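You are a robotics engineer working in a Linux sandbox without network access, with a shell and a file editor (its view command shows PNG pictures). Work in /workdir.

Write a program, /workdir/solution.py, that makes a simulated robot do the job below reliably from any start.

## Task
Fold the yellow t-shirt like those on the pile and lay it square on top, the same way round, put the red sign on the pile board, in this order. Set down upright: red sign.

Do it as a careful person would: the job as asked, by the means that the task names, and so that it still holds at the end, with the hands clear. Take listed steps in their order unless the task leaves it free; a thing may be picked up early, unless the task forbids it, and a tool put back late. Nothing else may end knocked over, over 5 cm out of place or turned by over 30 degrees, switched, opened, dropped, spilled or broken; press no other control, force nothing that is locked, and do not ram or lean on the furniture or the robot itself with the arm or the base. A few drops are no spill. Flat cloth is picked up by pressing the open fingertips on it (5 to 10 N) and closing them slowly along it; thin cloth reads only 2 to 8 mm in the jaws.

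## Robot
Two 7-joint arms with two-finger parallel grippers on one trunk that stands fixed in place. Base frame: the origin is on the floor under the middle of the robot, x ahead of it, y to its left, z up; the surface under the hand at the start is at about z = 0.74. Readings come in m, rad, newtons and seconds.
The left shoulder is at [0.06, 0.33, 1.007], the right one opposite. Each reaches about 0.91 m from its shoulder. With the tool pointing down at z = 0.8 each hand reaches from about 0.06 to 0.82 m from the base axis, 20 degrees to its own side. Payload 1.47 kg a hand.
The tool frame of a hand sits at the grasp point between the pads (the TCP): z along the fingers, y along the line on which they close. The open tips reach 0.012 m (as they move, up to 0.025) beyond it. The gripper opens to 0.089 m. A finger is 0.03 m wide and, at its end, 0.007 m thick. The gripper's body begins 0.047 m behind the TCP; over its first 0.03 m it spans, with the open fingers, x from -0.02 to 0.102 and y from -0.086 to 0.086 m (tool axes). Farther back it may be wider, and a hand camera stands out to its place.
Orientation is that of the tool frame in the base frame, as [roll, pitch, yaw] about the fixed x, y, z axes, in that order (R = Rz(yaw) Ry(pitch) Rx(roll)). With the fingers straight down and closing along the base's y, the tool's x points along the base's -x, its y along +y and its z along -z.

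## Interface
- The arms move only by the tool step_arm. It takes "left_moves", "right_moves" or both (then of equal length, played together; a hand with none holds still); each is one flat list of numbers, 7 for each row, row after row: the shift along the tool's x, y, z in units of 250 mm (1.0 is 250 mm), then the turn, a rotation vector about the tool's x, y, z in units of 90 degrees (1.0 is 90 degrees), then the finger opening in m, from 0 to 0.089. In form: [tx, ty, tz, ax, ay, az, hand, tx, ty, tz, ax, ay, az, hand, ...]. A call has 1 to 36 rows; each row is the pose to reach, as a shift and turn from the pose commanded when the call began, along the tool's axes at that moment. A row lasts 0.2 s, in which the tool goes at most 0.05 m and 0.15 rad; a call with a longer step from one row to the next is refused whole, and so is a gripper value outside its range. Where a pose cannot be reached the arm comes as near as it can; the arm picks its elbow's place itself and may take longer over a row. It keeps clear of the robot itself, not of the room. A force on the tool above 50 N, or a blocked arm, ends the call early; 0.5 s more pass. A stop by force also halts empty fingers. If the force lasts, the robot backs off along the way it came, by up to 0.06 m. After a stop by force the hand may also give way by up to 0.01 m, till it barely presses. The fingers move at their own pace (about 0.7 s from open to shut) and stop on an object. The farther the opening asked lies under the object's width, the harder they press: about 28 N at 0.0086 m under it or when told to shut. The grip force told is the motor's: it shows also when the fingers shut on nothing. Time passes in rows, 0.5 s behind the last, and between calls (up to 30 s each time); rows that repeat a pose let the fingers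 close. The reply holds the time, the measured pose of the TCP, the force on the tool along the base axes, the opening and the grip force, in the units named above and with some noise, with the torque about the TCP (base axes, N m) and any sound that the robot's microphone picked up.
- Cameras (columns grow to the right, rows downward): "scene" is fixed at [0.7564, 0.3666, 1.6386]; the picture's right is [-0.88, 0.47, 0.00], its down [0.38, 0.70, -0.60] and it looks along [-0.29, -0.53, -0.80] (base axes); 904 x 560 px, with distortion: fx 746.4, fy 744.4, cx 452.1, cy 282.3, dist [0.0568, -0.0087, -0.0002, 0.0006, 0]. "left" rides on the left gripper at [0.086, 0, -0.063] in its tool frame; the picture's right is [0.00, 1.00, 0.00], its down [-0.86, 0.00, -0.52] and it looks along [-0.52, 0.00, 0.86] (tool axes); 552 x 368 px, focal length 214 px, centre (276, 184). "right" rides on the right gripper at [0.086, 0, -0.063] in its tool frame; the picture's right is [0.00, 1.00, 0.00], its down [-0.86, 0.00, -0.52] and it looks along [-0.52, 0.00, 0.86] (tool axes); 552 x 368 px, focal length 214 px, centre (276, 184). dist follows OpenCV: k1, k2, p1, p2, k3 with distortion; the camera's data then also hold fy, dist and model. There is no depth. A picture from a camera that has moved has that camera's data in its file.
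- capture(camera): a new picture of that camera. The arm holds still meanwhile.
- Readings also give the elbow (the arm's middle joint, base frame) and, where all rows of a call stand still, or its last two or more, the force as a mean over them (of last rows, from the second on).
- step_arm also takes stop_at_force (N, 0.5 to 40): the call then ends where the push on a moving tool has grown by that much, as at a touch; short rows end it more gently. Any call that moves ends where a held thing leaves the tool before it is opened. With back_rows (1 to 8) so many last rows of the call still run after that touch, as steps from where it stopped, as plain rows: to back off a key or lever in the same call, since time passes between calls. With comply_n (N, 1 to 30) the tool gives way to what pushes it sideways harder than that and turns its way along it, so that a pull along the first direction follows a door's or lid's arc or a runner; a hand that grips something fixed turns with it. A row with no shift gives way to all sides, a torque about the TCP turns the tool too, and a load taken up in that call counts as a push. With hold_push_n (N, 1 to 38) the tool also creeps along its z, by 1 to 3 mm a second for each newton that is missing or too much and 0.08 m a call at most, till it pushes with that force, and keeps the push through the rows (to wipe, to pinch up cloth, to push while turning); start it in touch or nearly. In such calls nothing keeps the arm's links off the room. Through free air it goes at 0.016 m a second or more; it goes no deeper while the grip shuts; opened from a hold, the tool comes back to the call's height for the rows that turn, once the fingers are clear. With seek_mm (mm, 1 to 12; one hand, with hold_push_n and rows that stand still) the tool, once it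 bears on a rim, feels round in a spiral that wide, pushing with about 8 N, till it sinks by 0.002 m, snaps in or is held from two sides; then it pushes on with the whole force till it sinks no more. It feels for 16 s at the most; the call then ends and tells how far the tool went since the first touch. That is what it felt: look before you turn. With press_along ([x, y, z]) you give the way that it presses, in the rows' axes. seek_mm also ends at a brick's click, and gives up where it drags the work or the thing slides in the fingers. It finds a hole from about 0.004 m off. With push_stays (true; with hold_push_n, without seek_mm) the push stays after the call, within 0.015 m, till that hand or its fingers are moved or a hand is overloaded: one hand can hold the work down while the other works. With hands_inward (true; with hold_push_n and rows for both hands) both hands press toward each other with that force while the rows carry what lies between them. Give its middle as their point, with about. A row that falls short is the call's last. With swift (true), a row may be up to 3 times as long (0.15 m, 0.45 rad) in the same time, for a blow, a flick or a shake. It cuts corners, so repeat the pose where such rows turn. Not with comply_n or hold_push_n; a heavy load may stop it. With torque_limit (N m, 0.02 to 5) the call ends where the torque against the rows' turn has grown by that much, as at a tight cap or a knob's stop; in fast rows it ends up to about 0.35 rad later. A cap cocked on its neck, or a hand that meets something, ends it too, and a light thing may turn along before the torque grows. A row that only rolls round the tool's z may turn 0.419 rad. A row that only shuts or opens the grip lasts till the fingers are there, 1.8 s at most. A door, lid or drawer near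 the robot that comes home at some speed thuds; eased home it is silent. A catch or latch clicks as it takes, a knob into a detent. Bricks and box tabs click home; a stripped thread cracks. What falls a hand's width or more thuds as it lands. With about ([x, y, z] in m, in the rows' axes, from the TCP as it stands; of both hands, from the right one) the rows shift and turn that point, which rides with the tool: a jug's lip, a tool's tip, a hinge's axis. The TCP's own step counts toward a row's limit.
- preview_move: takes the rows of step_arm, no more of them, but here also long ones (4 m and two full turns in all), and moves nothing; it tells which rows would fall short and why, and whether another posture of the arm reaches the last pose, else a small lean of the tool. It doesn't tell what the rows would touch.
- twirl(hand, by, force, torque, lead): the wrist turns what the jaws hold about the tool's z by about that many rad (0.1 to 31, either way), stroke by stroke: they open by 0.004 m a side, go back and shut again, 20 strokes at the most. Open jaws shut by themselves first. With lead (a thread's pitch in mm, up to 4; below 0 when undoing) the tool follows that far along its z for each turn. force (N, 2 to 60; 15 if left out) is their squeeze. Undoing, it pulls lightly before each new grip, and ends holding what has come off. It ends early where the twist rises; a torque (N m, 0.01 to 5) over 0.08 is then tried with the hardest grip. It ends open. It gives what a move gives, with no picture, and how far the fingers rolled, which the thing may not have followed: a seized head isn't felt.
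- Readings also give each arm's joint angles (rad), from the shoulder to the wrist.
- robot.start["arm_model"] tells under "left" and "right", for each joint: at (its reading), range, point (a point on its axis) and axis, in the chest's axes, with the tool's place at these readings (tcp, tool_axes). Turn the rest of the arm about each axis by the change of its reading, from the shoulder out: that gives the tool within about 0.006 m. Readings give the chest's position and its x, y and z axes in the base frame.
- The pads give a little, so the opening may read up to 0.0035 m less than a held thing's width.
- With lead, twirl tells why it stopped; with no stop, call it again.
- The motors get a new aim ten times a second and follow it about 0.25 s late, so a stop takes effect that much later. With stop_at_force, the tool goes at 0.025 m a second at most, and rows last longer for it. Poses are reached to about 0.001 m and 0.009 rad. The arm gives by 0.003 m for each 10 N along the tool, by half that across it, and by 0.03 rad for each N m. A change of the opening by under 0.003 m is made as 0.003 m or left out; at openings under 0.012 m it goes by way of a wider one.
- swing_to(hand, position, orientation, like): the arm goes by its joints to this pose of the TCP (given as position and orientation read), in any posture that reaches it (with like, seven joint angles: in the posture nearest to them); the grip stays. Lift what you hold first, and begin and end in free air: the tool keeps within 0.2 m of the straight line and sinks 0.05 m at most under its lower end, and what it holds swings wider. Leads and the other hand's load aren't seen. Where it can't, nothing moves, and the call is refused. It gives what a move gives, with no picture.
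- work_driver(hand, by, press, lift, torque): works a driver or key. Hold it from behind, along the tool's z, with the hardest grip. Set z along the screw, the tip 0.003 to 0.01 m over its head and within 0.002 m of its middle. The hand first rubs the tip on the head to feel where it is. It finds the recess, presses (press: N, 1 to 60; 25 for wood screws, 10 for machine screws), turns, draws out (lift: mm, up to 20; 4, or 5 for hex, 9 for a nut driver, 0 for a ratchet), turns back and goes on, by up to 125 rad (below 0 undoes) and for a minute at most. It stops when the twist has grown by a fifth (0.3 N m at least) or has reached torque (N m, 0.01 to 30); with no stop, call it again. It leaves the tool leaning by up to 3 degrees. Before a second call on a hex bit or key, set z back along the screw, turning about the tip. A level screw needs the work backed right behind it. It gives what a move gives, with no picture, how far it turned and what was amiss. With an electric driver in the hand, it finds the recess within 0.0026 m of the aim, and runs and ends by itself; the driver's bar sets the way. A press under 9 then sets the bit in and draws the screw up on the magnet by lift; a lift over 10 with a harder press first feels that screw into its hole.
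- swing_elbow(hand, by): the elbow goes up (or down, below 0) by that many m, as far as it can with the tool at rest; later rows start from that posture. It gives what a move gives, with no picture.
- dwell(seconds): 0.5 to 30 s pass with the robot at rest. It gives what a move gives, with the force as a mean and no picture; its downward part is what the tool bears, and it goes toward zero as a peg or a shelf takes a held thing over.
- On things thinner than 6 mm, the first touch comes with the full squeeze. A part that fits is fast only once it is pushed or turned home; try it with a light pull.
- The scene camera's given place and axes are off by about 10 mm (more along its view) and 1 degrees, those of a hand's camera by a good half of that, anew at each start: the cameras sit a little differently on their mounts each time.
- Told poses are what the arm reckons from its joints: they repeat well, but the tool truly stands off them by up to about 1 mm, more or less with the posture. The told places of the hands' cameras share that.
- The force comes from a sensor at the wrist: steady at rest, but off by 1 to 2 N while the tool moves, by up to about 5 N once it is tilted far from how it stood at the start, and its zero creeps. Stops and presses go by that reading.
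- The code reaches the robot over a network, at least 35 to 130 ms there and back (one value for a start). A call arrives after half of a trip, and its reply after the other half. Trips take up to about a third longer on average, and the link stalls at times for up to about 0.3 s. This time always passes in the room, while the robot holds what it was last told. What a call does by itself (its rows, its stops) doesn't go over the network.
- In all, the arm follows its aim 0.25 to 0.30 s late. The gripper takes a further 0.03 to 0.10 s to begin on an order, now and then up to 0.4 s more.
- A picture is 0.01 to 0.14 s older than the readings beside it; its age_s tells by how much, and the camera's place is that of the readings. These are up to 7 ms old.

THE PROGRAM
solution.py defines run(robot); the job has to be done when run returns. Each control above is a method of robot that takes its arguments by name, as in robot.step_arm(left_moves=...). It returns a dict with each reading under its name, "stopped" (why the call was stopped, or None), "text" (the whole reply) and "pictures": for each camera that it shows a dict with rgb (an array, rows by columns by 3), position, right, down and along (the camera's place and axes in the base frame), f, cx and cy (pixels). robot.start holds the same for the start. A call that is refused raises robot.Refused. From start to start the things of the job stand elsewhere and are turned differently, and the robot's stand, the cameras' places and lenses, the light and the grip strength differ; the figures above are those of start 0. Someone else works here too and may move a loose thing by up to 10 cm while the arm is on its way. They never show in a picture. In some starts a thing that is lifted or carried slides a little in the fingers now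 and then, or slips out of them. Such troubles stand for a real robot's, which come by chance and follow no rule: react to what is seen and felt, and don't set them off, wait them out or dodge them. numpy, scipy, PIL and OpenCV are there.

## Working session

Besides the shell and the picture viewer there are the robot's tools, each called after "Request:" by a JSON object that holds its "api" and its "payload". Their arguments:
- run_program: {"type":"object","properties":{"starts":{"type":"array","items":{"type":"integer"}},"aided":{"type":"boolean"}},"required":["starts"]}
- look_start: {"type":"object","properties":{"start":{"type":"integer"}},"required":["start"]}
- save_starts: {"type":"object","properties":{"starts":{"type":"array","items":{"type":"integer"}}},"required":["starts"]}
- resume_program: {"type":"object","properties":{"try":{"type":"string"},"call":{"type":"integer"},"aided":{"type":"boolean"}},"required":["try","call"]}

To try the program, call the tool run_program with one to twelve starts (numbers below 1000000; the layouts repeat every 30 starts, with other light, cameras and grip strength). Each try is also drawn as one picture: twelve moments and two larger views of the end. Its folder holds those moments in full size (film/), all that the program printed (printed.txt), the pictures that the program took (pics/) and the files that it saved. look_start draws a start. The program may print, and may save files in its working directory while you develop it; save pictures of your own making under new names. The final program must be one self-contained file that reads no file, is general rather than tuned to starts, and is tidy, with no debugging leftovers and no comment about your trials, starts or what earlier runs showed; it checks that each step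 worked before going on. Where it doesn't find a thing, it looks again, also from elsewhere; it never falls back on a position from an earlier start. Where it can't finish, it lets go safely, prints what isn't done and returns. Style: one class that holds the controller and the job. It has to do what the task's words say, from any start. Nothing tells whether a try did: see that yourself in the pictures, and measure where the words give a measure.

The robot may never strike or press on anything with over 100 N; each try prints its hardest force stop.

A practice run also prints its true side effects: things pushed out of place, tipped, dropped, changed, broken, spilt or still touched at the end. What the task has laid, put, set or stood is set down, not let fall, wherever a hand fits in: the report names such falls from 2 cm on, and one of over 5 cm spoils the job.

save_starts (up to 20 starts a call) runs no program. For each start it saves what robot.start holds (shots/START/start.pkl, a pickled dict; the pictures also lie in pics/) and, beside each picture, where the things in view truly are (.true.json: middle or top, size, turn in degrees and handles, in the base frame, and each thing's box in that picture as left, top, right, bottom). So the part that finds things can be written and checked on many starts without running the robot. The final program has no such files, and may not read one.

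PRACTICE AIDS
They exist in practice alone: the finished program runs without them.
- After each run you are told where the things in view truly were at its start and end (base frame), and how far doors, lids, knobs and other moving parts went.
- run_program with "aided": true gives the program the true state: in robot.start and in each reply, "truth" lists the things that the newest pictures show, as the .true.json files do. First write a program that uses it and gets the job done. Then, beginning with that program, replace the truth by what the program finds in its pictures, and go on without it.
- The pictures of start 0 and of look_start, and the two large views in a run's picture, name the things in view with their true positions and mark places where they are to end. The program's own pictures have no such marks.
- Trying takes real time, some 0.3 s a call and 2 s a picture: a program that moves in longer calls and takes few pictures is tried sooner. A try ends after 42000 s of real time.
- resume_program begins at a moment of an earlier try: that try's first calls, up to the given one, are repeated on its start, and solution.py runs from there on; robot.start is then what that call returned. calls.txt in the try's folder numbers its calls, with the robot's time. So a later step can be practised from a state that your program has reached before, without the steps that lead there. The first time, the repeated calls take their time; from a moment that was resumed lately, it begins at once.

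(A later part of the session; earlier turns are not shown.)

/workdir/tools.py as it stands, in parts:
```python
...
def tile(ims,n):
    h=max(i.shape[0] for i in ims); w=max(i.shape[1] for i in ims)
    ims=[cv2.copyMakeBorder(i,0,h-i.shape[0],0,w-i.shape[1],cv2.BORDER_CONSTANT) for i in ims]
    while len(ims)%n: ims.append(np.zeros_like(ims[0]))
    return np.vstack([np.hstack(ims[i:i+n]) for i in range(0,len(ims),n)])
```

Request:
{"api": "run_program", "payload": {"starts": [5020,5021,5028,5035,5016,5029,5010,5019,5030,5032,5034,5037]}}

```text
start 5020: the program ran to its end; ended at 390 s after 177 calls; force stops 0; side effects: none; picture: runs/020_start5020/film.png
truly, at the start (base frame, m): yellow t-shirt middle [0.561, 0.178, 0.774], its own corners (two of the hem, then the upper outer ends) [[0.62, 0.184, 0.742], [0.579, 0.179, 0.741], [0.524, 0.276, 0.741], [0.607, 0.102, 0.741]], the middle of its top edge [0.468, 0.185, 0.741], 20% lying open; red sign middle [0.395, -0.172, 0.758], turned -98.0 degrees; pile board top [0.642, -0.213, 0.749], turned -93.0 degrees; pile board middle [0.642, -0.213, 0.744], turned -93.0 degrees; folded yellow t-shirt middle [0.688, -0.211, 0.78], turned -92.0 degrees; folded yellow t-shirt middle [0.682, -0.217, 0.759], turned -95.0 degrees
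truly, at the end (base frame, m): yellow t-shirt middle [0.679, -0.209, 0.805], its own corners (two of the hem, then the upper outer ends) [[0.751, -0.173, 0.797], [0.743, -0.278, 0.795], [0.718, -0.176, 0.81], [0.709, -0.238, 0.817]], the middle of its top edge [0.795, -0.215, 0.792], 30% lying open; red sign middle [0.508, -0.201, 0.767], turned -92.0 degrees; folded yellow t-shirt middle [0.688, -0.211, 0.78], turned -92.0 degrees; pile board middle [0.642, -0.213, 0.744], turned -93.0 degrees; folded yellow t-shirt middle [0.682, -0.217, 0.759], turned -95.0 degrees; shirt basket middle [0.727, 0.556, 0.765], turned -87.0 degrees
Done.

start 5021: the program ran to its end; ended at 443 s after 187 calls; force stops 0; side effects: none; picture: runs/020_start5021/film.png
truly, at the start (base frame, m): yellow t-shirt middle [0.519, 0.082, 0.774], its own corners (two of the hem, then the upper outer ends) [[0.46, 0.076, 0.742], [0.501, 0.081, 0.741], [0.556, -0.016, 0.741], [0.473, 0.158, 0.741]], the middle of its top edge [0.612, 0.075, 0.741], 21% lying open; red sign middle [0.345, -0.273, 0.758], turned -72.0 degrees; pile board top [0.565, -0.294, 0.749], turned -91.0 degrees; folded yellow t-shirt middle [0.611, -0.29, 0.78], turned -90.0 degrees; pile board middle [0.565, -0.294, 0.744], turned -91.0 degrees; folded yellow t-shirt middle [0.606, -0.296, 0.759], turned -93.0 degrees
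truly, at the end (base frame, m): yellow t-shirt middle [0.599, -0.292, 0.804], its own corners (two of the hem, then the upper outer ends) [[0.702, -0.23, 0.796], [0.676, -0.329, 0.808], [0.641, -0.269, 0.802], [0.629, -0.338, 0.807]], the middle of its top edge [0.705, -0.301, 0.793], 29% lying open; red sign middle [0.43, -0.289, 0.767], turned -90.0 degrees; folded yellow t-shirt middle [0.611, -0.29, 0.78], turned -90.0 degrees; pile board middle [0.565, -0.294, 0.744], turned -91.0 degrees; shirt basket middle [0.594, 0.453, 0.765], turned -77.0 degrees; folded yellow t-shirt middle [0.606, -0.296, 0.759], turned -93.0 degrees
Done.

start 5028: the program ran to its end; ended at 1226 s after 451 calls; force stops 0; side effects: none; picture: runs/020_start5028/film.png
truly, at the start (base frame, m): yellow t-shirt middle [0.511, 0.078, 0.774], its own corners (two of the hem, then the upper outer ends) [[0.57, 0.084, 0.742], [0.529, 0.079, 0.741], [0.474, 0.176, 0.741], [0.557, 0.002, 0.741]], the middle of its top edge [0.418, 0.085, 0.741], 20% lying open; red sign middle [0.347, -0.24, 0.758], turned -90.0 degrees; pile board top [0.582, -0.327, 0.749], turned -71.0 degrees; folded yellow t-shirt middle [0.624, -0.308, 0.78], turned -70.0 degrees; pile board middle [0.582, -0.327, 0.744], turned -71.0 degrees; folded yellow t-shirt middle [0.62, -0.315, 0.759], turned -72.0 degrees; shirt basket middle [0.549, 0.364, 0.765], turned -71.0 degrees
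truly, at the end (base frame, m): yellow t-shirt middle [0.615, -0.307, 0.804], its own corners (two of the hem, then the upper outer ends) [[0.685, -0.286, 0.799], [0.699, -0.317, 0.804], [0.64, -0.245, 0.807], [0.67, -0.317, 0.812]], the middle of its top edge [0.725, -0.27, 0.792], 29% lying open; red sign middle [0.455, -0.371, 0.767], turned -69.0 degrees; shirt basket middle [0.549, 0.364, 0.765], turned -71.0 degrees; folded yellow t-shirt middle [0.623, -0.308, 0.78], turned -70.0 degrees; pile board middle [0.582, -0.327, 0.744], turned -71.0 degrees; folded yellow t-shirt middle [0.62, -0.315, 0.759], turned -72.0 degrees
Spreading again: the shirt's edge isn't where it should be
Spreading again: the shirt's edge isn't where it should be
Spreading again: the shirt's edge isn't where it should be
Done.

start 5035: the program ran to its end; ended at 1604 s after 597 calls; force stops 0; side effects: none; picture: runs/020_start5035/film.png
truly, at the start (base frame, m): yellow t-shirt middle [0.511, 0.078, 0.774], its own corners (two of the hem, then the upper outer ends) [[0.57, 0.084, 0.742], [0.529, 0.079, 0.741], [0.474, 0.176, 0.741], [0.557, 0.002, 0.741]], the middle of its top edge [0.418, 0.085, 0.741], 20% lying open; red sign middle [0.347, -0.24, 0.758], turned -90.0 degrees; pile board top [0.591, -0.288, 0.749], turned -103.0 degrees; folded yellow t-shirt middle [0.637, -0.294, 0.78], turned -102.0 degrees; pile board middle [0.591, -0.288, 0.744], turned -103.0 degrees; folded yellow t-shirt middle [0.63, -0.299, 0.759], turned -105.0 degrees
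truly, at the end (base frame, m): yellow t-shirt middle [0.62, -0.29, 0.806], its own corners (two of the hem, then the upper outer ends) [[0.688, -0.232, 0.795], [0.675, -0.361, 0.804], [0.655, -0.251, 0.806], [0.675, -0.324, 0.805]], the middle of its top edge [0.742, -0.322, 0.792], 31% lying open; red sign middle [0.459, -0.257, 0.767], turned -102.0 degrees; folded yellow t-shirt middle [0.636, -0.293, 0.78], turned -102.0 degrees; pile board middle [0.591, -0.288, 0.744], turned -104.0 degrees; folded yellow t-shirt middle [0.63, -0.298, 0.759], turned -105.0 degrees; shirt basket middle [0.627, 0.348, 0.765], turned -98.0 degrees
Spreading again: the shirt's edge isn't where it should be
Starting over: the shirt doesn't lie square on the pile
Spreading again: the shirt's edge isn't where it should be
Spreading again: the shirt's edge isn't where it should be
Done.

start 5016: the program ran to its end; ended at 1119 s after 431 calls; force stops 0; side effects: none; picture: runs/020_start5016/film.png
truly, at the start (base frame, m): yellow t-shirt middle [0.511, 0.078, 0.774], its own corners (two of the hem, then the upper outer ends) [[0.57, 0.084, 0.742], [0.529, 0.079, 0.741], [0.474, 0.176, 0.741], [0.557, 0.002, 0.741]], the middle of its top edge [0.418, 0.085, 0.741], 20% lying open; red sign middle [0.346, -0.245, 0.758], turned -94.0 degrees; pile board top [0.611, -0.306, 0.749], turned -104.0 degrees; shirt basket middle [0.537, 0.432, 0.765], turned -101.0 degrees; pile board middle [0.611, -0.306, 0.744], turned -104.0 degrees; folded yellow t-shirt middle [0.657, -0.313, 0.78], turned -103.0 degrees; folded yellow t-shirt middle [0.65, -0.317, 0.759], turned -105.0 degrees
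truly, at the end (base frame, m): yellow t-shirt middle [0.653, -0.315, 0.807], its own corners (two of the hem, then the upper outer ends) [[0.725, -0.32, 0.799], [0.716, -0.359, 0.795], [0.683, -0.275, 0.811], [0.693, -0.337, 0.819]], the middle of its top edge [0.764, -0.345, 0.793], 28% lying open; red sign middle [0.484, -0.274, 0.767], turned -102.0 degrees; shirt basket middle [0.537, 0.432, 0.765], turned -101.0 degrees; folded yellow t-shirt middle [0.657, -0.312, 0.78], turned -102.0 degrees; pile board middle [0.611, -0.306, 0.744], turned -104.0 degrees; folded yellow t-shirt middle [0.65, -0.317, 0.759], turned -105.0 degrees
Spreading again: the hands would meet
Starting over: the shirt doesn't lie square on the pile
Spreading again: the hands would meet
Done.

start 5029: the program ran to its end; ended at 754 s after 293 calls; force stops 0; side effects: none; picture: runs/020_start5029/film.png
truly, at the start (base frame, m): yellow t-shirt middle [0.511, 0.078, 0.774], its own corners (two of the hem, then the upper outer ends) [[0.57, 0.084, 0.742], [0.529, 0.079, 0.741], [0.474, 0.176, 0.741], [0.557, 0.002, 0.741]], the middle of its top edge [0.418, 0.085, 0.741], 20% lying open; red sign middle [0.348, -0.238, 0.758], turned -84.0 degrees; pile board top [0.604, -0.308, 0.749], turned -68.0 degrees; folded yellow t-shirt middle [0.645, -0.287, 0.78], turned -67.0 degrees; folded yellow t-shirt middle [0.642, -0.294, 0.759], turned -70.0 degrees; pile board middle [0.604, -0.308, 0.744], turned -68.0 degrees; shirt basket middle [0.588, 0.379, 0.765], turned -89.0 degrees
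truly, at the end (base frame, m): yellow t-shirt middle [0.63, -0.287, 0.804], its own corners (two of the hem, then the upper outer ends) [[0.712, -0.237, 0.799], [0.725, -0.291, 0.798], [0.658, -0.24, 0.807], [0.67, -0.313, 0.806]], the middle of its top edge [0.724, -0.227, 0.792], 28% lying open; red sign middle [0.479, -0.359, 0.767], turned -68.0 degrees; shirt basket middle [0.588, 0.379, 0.765], turned -89.0 degrees; pile board middle [0.604, -0.308, 0.744], turned -68.0 degrees; folded yellow t-shirt middle [0.642, -0.294, 0.759], turned -70.0 degrees
Spreading again: the hands would meet
Done.

start 5010: the program ran to its end; ended at 470 s after 195 calls; force stops 0; side effects: none; picture: runs/020_start5010/film.png
truly, at the start (base frame, m): yellow t-shirt middle [0.561, 0.078, 0.774], its own corners (two of the hem, then the upper outer ends) [[0.62, 0.084, 0.742], [0.579, 0.079, 0.741], [0.524, 0.176, 0.741], [0.607, 0.002, 0.741]], the middle of its top edge [0.468, 0.085, 0.741], 20% lying open; red sign middle [0.397, -0.24, 0.758], turned -90.0 degrees; pile board top [0.637, -0.315, 0.749], turned -98.0 degrees; shirt basket middle [0.585, 0.359, 0.765], turned -71.0 degrees
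truly, at the end (base frame, m): yellow t-shirt middle [0.666, -0.316, 0.805], its own corners (two of the hem, then the upper outer ends) [[0.756, -0.313, 0.797], [0.755, -0.336, 0.805], [0.681, -0.27, 0.801], [0.686, -0.356, 0.807]], the middle of its top edge [0.766, -0.323, 0.794], 26% lying open; red sign middle [0.507, -0.298, 0.767], turned -96.0 degrees; shirt basket middle [0.585, 0.359, 0.765], turned -71.0 degrees; folded yellow t-shirt middle [0.683, -0.316, 0.78], turned -97.0 degrees; pile board middle [0.637, -0.315, 0.744], turned -98.0 degrees; folded yellow t-shirt middle [0.677, -0.322, 0.759], turned -99.0 degrees
Done.

start 5019: the program ran to its end; ended at 915 s after 375 calls; force stops 0; side effects: none; picture: runs/020_start5019/film.png
truly, at the start (base frame, m): yellow t-shirt middle [0.519, 0.082, 0.774], its own corners (two of the hem, then the upper outer ends) [[0.46, 0.076, 0.742], [0.501, 0.081, 0.741], [0.556, -0.016, 0.741], [0.473, 0.158, 0.741]], the middle of its top edge [0.612, 0.075, 0.741], 21% lying open; red sign middle [0.348, -0.274, 0.758], turned -78.0 degrees; pile board top [0.598, -0.327, 0.749], turned -85.0 degrees; folded yellow t-shirt middle [0.644, -0.318, 0.78], turned -84.0 degrees; pile board middle [0.598, -0.327, 0.744], turned -85.0 degrees; folded yellow t-shirt middle [0.639, -0.324, 0.759], turned -87.0 degrees; shirt basket middle [0.669, 0.378, 0.765], turned -87.0 degrees
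truly, at the end (base frame, m): yellow t-shirt middle [0.637, -0.319, 0.805], its own corners (two of the hem, then the upper outer ends) [[0.72, -0.309, 0.807], [0.718, -0.37, 0.799], [0.675, -0.286, 0.808], [0.693, -0.352, 0.815]], the middle of its top edge [0.745, -0.312, 0.792], 27% lying open; red sign middle [0.465, -0.34, 0.767], turned -84.0 degrees; folded yellow t-shirt middle [0.643, -0.318, 0.78], turned -84.0 degrees; pile board middle [0.598, -0.327, 0.744], turned -85.0 degrees; folded yellow t-shirt middle [0.639, -0.324, 0.759], turned -87.0 degrees; shirt basket middle [0.669, 0.378, 0.765], turned -87.0 degrees
Spreading again: the hands would meet
Spreading again: the hands would meet
Spreading again: the hands would meet
Starting over: the shirt isn't folded neatly
Done.

start 5030: the program ran to its end; ended at 583 s after 233 calls; force stops 0; side effects: none; picture: runs/020_start5030/film.png
truly, at the start (base frame, m): yellow t-shirt middle [0.569, 0.082, 0.774], its own corners (two of the hem, then the upper outer ends) [[0.51, 0.076, 0.742], [0.551, 0.081, 0.741], [0.606, -0.016, 0.741], [0.523, 0.158, 0.741]], the middle of its top edge [0.662, 0.075, 0.741], 21% lying open; red sign middle [0.397, -0.24, 0.758], turned -90.0 degrees; pile board top [0.615, -0.328, 0.749], turned -82.0 degrees; folded yellow t-shirt middle [0.66, -0.317, 0.78], turned -81.0 degrees; pile board middle [0.615, -0.328, 0.744], turned -82.0 degrees; folded yellow t-shirt middle [0.656, -0.324, 0.759], turned -84.0 degrees
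truly, at the end (base frame, m): yellow t-shirt middle [0.643, -0.317, 0.806], its own corners (two of the hem, then the upper outer ends) [[0.71, -0.305, 0.8], [0.742, -0.324, 0.801], [0.673, -0.264, 0.811], [0.681, -0.362, 0.82]], the middle of its top edge [0.743, -0.288, 0.793], 26% lying open; red sign middle [0.48, -0.346, 0.767], turned -82.0 degrees; folded yellow t-shirt middle [0.66, -0.317, 0.78], turned -81.0 degrees; pile board middle [0.615, -0.328, 0.744], turned -82.0 degrees; folded yellow t-shirt middle [0.656, -0.324, 0.759], turned -84.0 degrees; shirt basket middle [0.689, 0.417, 0.765], turned -96.0 degrees
Done.

start 5032: the program ran to its end; ended at 567 s after 220 calls; force stops 0; side effects: none; picture: runs/020_start5032/film.png
truly, at the start (base frame, m): yellow t-shirt middle [0.519, 0.132, 0.774], its own corners (two of the hem, then the upper outer ends) [[0.46, 0.126, 0.742], [0.501, 0.131, 0.741], [0.556, 0.034, 0.741], [0.473, 0.208, 0.741]], the middle of its top edge [0.612, 0.125, 0.741], 21% lying open; red sign middle [0.347, -0.19, 0.758], turned -90.0 degrees; pile board top [0.578, -0.258, 0.749], turned -75.0 degrees; folded yellow t-shirt middle [0.621, -0.241, 0.78], turned -73.0 degrees; folded yellow t-shirt middle [0.617, -0.248, 0.759], turned -76.0 degrees; pile board middle [0.578, -0.258, 0.744], turned -75.0 degrees
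truly, at the end (base frame, m): yellow t-shirt middle [0.603, -0.244, 0.804], its own corners (two of the hem, then the upper outer ends) [[0.684, -0.164, 0.802], [0.679, -0.249, 0.808], [0.655, -0.222, 0.799], [0.656, -0.26, 0.818]], the middle of its top edge [0.707, -0.202, 0.792], 29% lying open; red sign middle [0.441, -0.297, 0.767], turned -73.0 degrees; folded yellow t-shirt middle [0.62, -0.241, 0.78], turned -73.0 degrees; pile board middle [0.578, -0.258, 0.744], turned -75.0 degrees; folded yellow t-shirt middle [0.617, -0.248, 0.759], turned -76.0 degrees; shirt basket middle [0.617, 0.426, 0.765], turned -80.0 degrees
Done.

start 5034: the program ran to its end; ended at 395 s after 170 calls; force stops 0; side effects: none; picture: runs/020_start5034/film.png
truly, at the start (base frame, m): yellow t-shirt middle [0.511, 0.178, 0.774], its own corners (two of the hem, then the upper outer ends) [[0.57, 0.184, 0.742], [0.529, 0.179, 0.741], [0.474, 0.276, 0.741], [0.557, 0.102, 0.741]], the middle of its top edge [0.418, 0.185, 0.741], 20% lying open; red sign middle [0.346, -0.178, 0.758], turned -107.0 degrees; pile board top [0.584, -0.222, 0.749], turned -86.0 degrees; folded yellow t-shirt middle [0.629, -0.214, 0.78], turned -85.0 degrees; pile board middle [0.584, -0.222, 0.744], turned -86.0 degrees; folded yellow t-shirt middle [0.624, -0.221, 0.759], turned -88.0 degrees
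truly, at the end (base frame, m): yellow t-shirt middle [0.615, -0.211, 0.805], its own corners (two of the hem, then the upper outer ends) [[0.712, -0.156, 0.796], [0.711, -0.231, 0.803], [0.652, -0.171, 0.803], [0.646, -0.257, 0.814]], the middle of its top edge [0.717, -0.203, 0.796], 26% lying open; red sign middle [0.449, -0.236, 0.767], turned -86.0 degrees; folded yellow t-shirt middle [0.628, -0.214, 0.78], turned -85.0 degrees; pile board middle [0.584, -0.222, 0.744], turned -86.0 degrees; folded yellow t-shirt middle [0.624, -0.221, 0.759], turned -88.0 degrees; shirt basket middle [0.628, 0.478, 0.765], turned -98.0 degrees
Done.

start 5037: the program ran to its end; ended at 401 s after 177 calls; force stops 0; side effects: none; picture: runs/020_start5037/film.png
truly, at the start (base frame, m): yellow t-shirt middle [0.519, 0.082, 0.774], its own corners (two of the hem, then the upper outer ends) [[0.46, 0.076, 0.742], [0.501, 0.081, 0.741], [0.556, -0.016, 0.741], [0.473, 0.158, 0.741]], the middle of its top edge [0.612, 0.075, 0.741], 21% lying open; red sign middle [0.347, -0.265, 0.758], turned -96.0 degrees; pile board top [0.581, -0.302, 0.749], turned -79.0 degrees; folded yellow t-shirt middle [0.625, -0.289, 0.78], turned -78.0 degrees; pile board middle [0.581, -0.302, 0.744], turned -79.0 degrees; folded yellow t-shirt middle [0.621, -0.296, 0.759], turned -81.0 degrees
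truly, at the end (base frame, m): yellow t-shirt middle [0.614, -0.289, 0.803], its own corners (two of the hem, then the upper outer ends) [[0.707, -0.266, 0.8], [0.726, -0.316, 0.801], [0.64, -0.247, 0.807], [0.628, -0.294, 0.814]], the middle of its top edge [0.716, -0.258, 0.793], 28% lying open; red sign middle [0.447, -0.321, 0.767], turned -79.0 degrees; folded yellow t-shirt middle [0.624, -0.289, 0.78], turned -78.0 degrees; pile board middle [0.581, -0.302, 0.744], turned -79.0 degrees; shirt basket middle [0.603, 0.456, 0.765], turned -93.0 degrees; folded yellow t-shirt middle [0.621, -0.296, 0.759], turned -81.0 degrees
Done.
```

```bash
cd /workdir; md5sum solution.py final.py; cat > runs/020.txt <<'E'
5020 0.688 -0.211 -92 0.795 -0.215 0.679 -0.209
5021 0.611 -0.29 -90 0.705 -0.301 0.599 -0.292
5028 0.623 -0.308 -70 0.725 -0.27 0.615 -0.307
5035 0.636 -0.293 -102 0.742 -0.322 0.62 -0.29
5016 0.657 -0.312 -102 0.764 -0.345 0.653 -0.315
5029 0.644 -0.287 -67 0.724 -0.227 0.63 -0.287
5010 0.683 -0.316 -97 0.766 -0.323 0.666 -0.316
5019 0.643 -0.318 -84 0.745 -0.312 0.637 -0.319
5030 0.66 -0.317 -81 0.743 -0.288 0.643 -0.317
5032 0.62 -0.241 -73 0.707 -0.202 0.603 -0.244
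5034 0.628 -0.214 -85 0.717 -0.203 0.615 -0.211
5037 0.624 -0.289 -78 0.716 -0.258 0.614 -0.289
E
ls runs/020_start5020/pics | wc -l; python judge.py 020
```

```text
d5ddea843785411e11c422e023158eda  solution.py
d5ddea843785411e11c422e023158eda  final.py
108
5020 4 neck 107 0 centroid -9 1 | far 108 near -114 left 96 right -96 | star shift 21 -4
5021 4 neck 93 -11 centroid -12 -2 | far 102 near -117 left 93 right -106 | star shift 1 0
5028 4 neck 108 0 centroid -7 3 | far 111 near -113 left 102 right -88 | star shift 19 2
5035 6 neck 109 -6 centroid -16 0 | far 116 near -117 left 105 right -99 | star shift 10 -7
5016 6 neck 111 -10 centroid -3 -3 | far 112 near -111 left 94 right -97 | star shift 19 -6
5029 4 neck 97 23 centroid -12 5 | far 111 near -113 left 101 right -85 | star shift 2 12
5010 4 neck 83 3 centroid -16 -2 | far 99 near -114 left 92 right -94 | star shift 6 -3
5019 5 neck 102 -4 centroid -6 0 | far 108 near -113 left 96 right -98 | star shift 7 0
5030 4 neck 86 15 centroid -16 2 | far 94 near -122 left 91 right -92 | star shift 1 0
5032 4 neck 94 11 centroid -17 2 | far 101 near -124 left 97 right -99 | star shift 3 -1
5034 4 neck 89 3 centroid -12 4 | far 95 near -115 left 99 right -89 | star shift 0 4
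5037 4 neck 96 11 centroid -9 2 | far 104 near -113 left 98 right -93 | star shift 7 1
```

View /workdir/v/a.png

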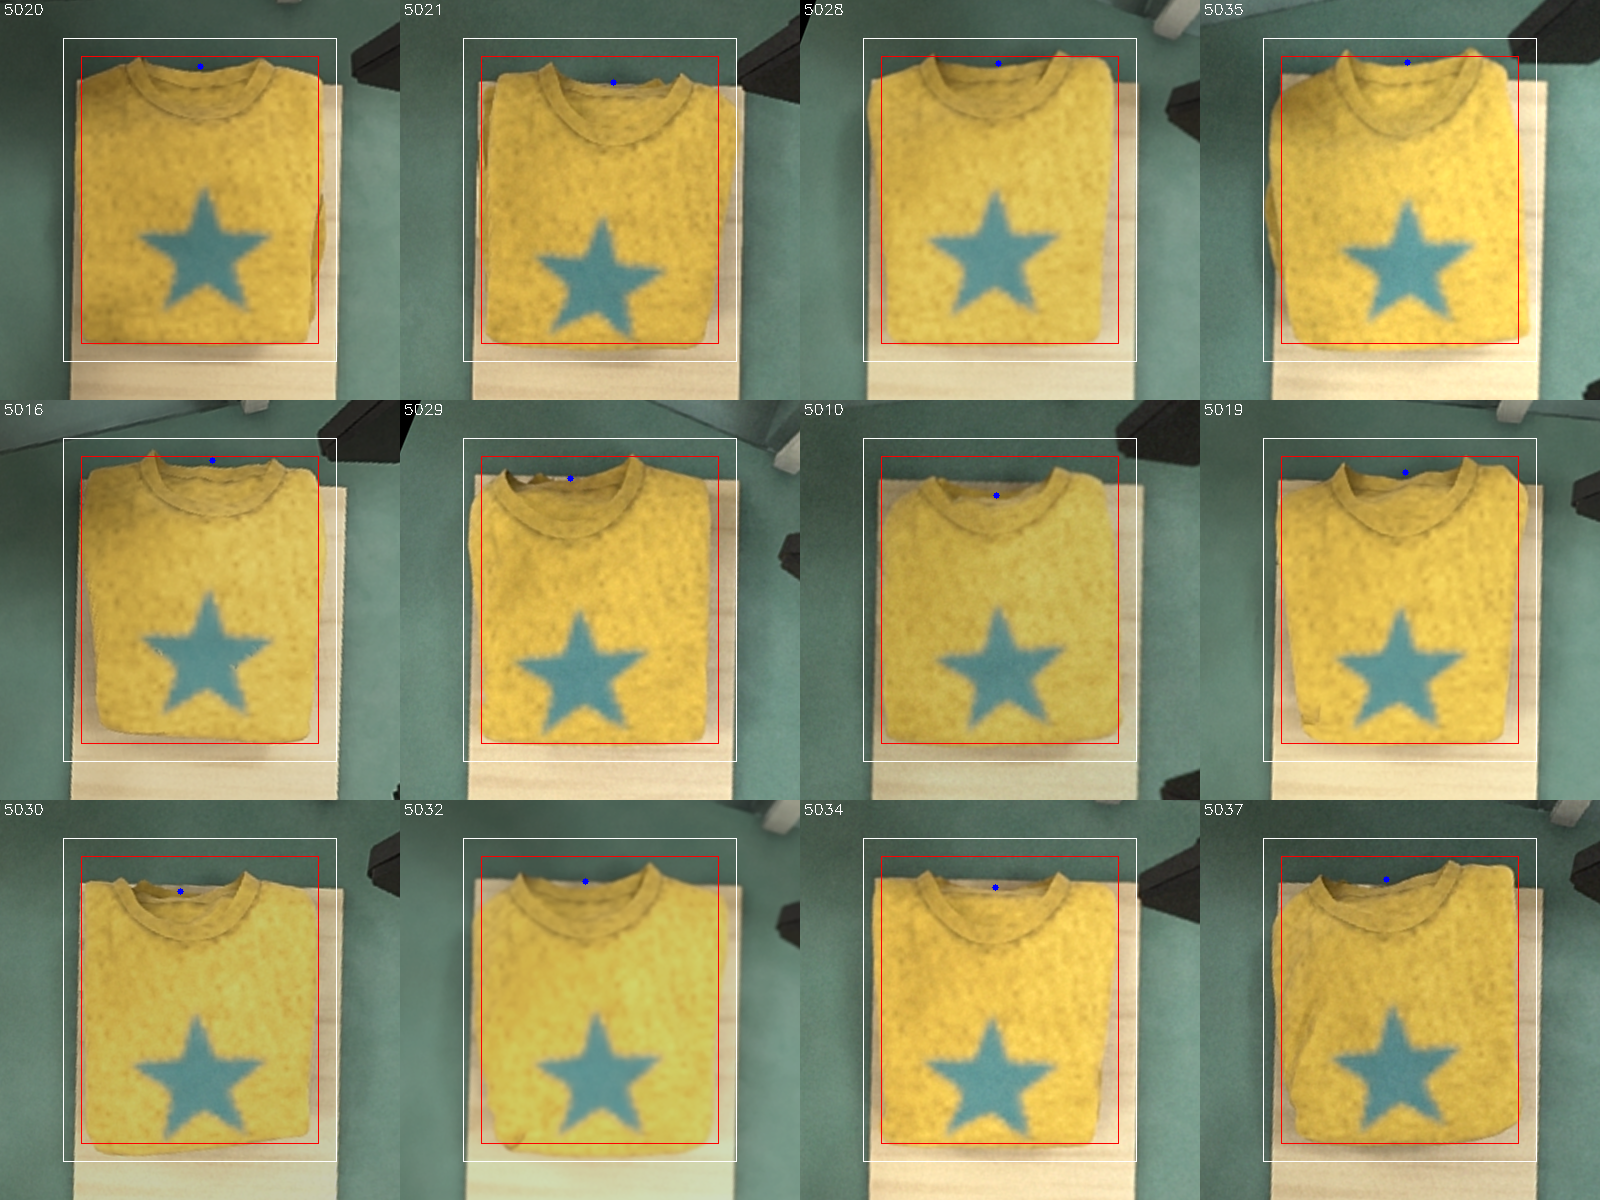

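```bash
cd /workdir; python - <<'E'
import cv2,numpy as np
from tools import tile
ims=[]
for l in open('runs/020.txt'):
    n=l.split()[0]; im=cv2.imread(f'runs/020_start{n}/film.png')[600:].copy()
    im=np.hstack([im[:,:640],im[:,900:1260]]); im=cv2.resize(im,None,fx=0.65,fy=0.65,interpolation=cv2.INTER_AREA); cv2.putText(im,n,(5,22),0,0.8,(0,0,255),2); ims.append(im)
cv2.imwrite('v/e0.png',tile(ims,3))
E
grep -n -i -E "open\(|pickle|truth|debug|TODO|start [0-9]" solution.py; grep -n "print(" solution.py; grep -c "^class " solution.py
```

```text
947:        todo = [(part, crease, tip(shirt & part)) for part, crease in parts]
950:            part, crease, unfolded = todo[0] if todo else (True, CREASE_AT_SLEEVE, tip(shirt))
951:            if not todo and unfolded[1] < crease + 0.025:
961:                todo, misses = todo[1:], 0
594:            print("The sign slipped from the fingers")
912:                print("Spreading again:", trouble)
1078:                print("Starting over: the shirt doesn't lie square on the pile")
1080:                print("Starting over:", trouble)
1098:                print(f"The {hand} hand couldn't be drawn back:", trouble)
1111:            print("Stopped:", trouble)
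1113:        print("Not done: " + "; ".join(undone) if undone else "Done.")
1
```

View /workdir/v/e0.png

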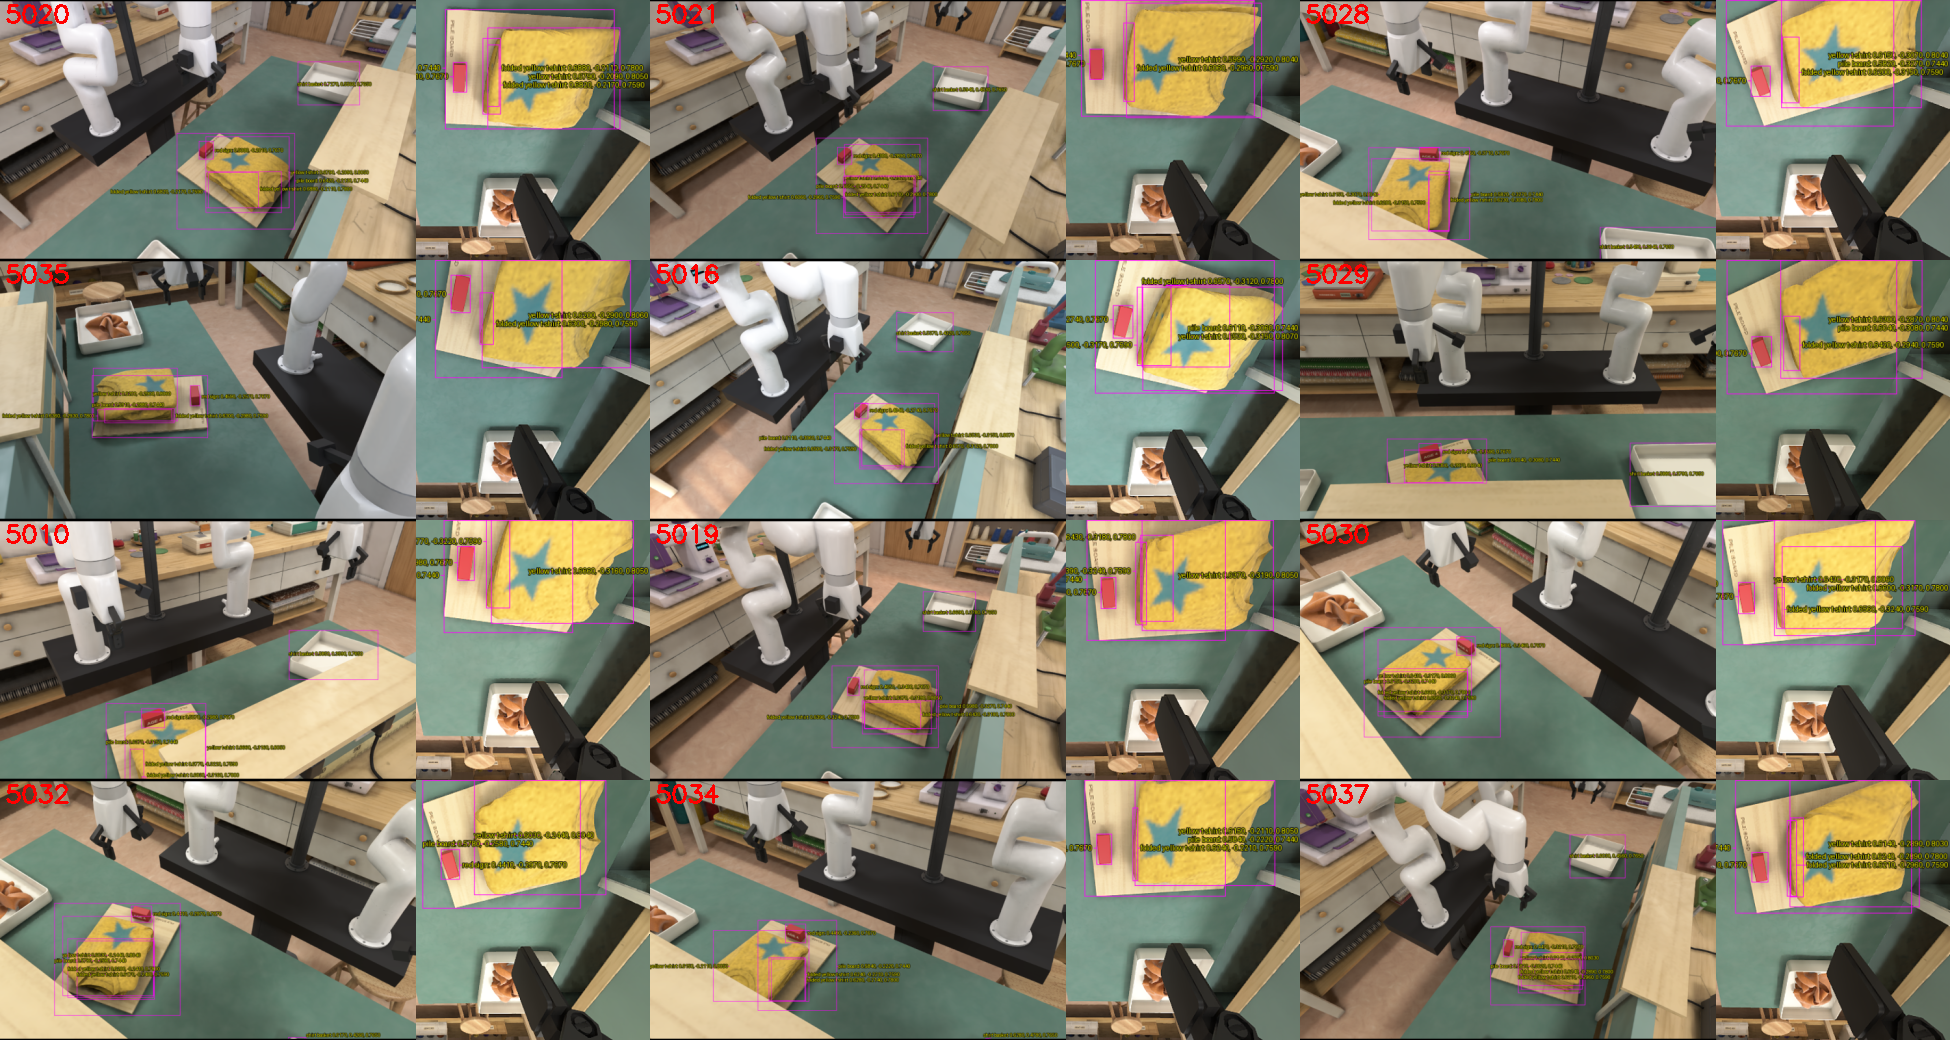

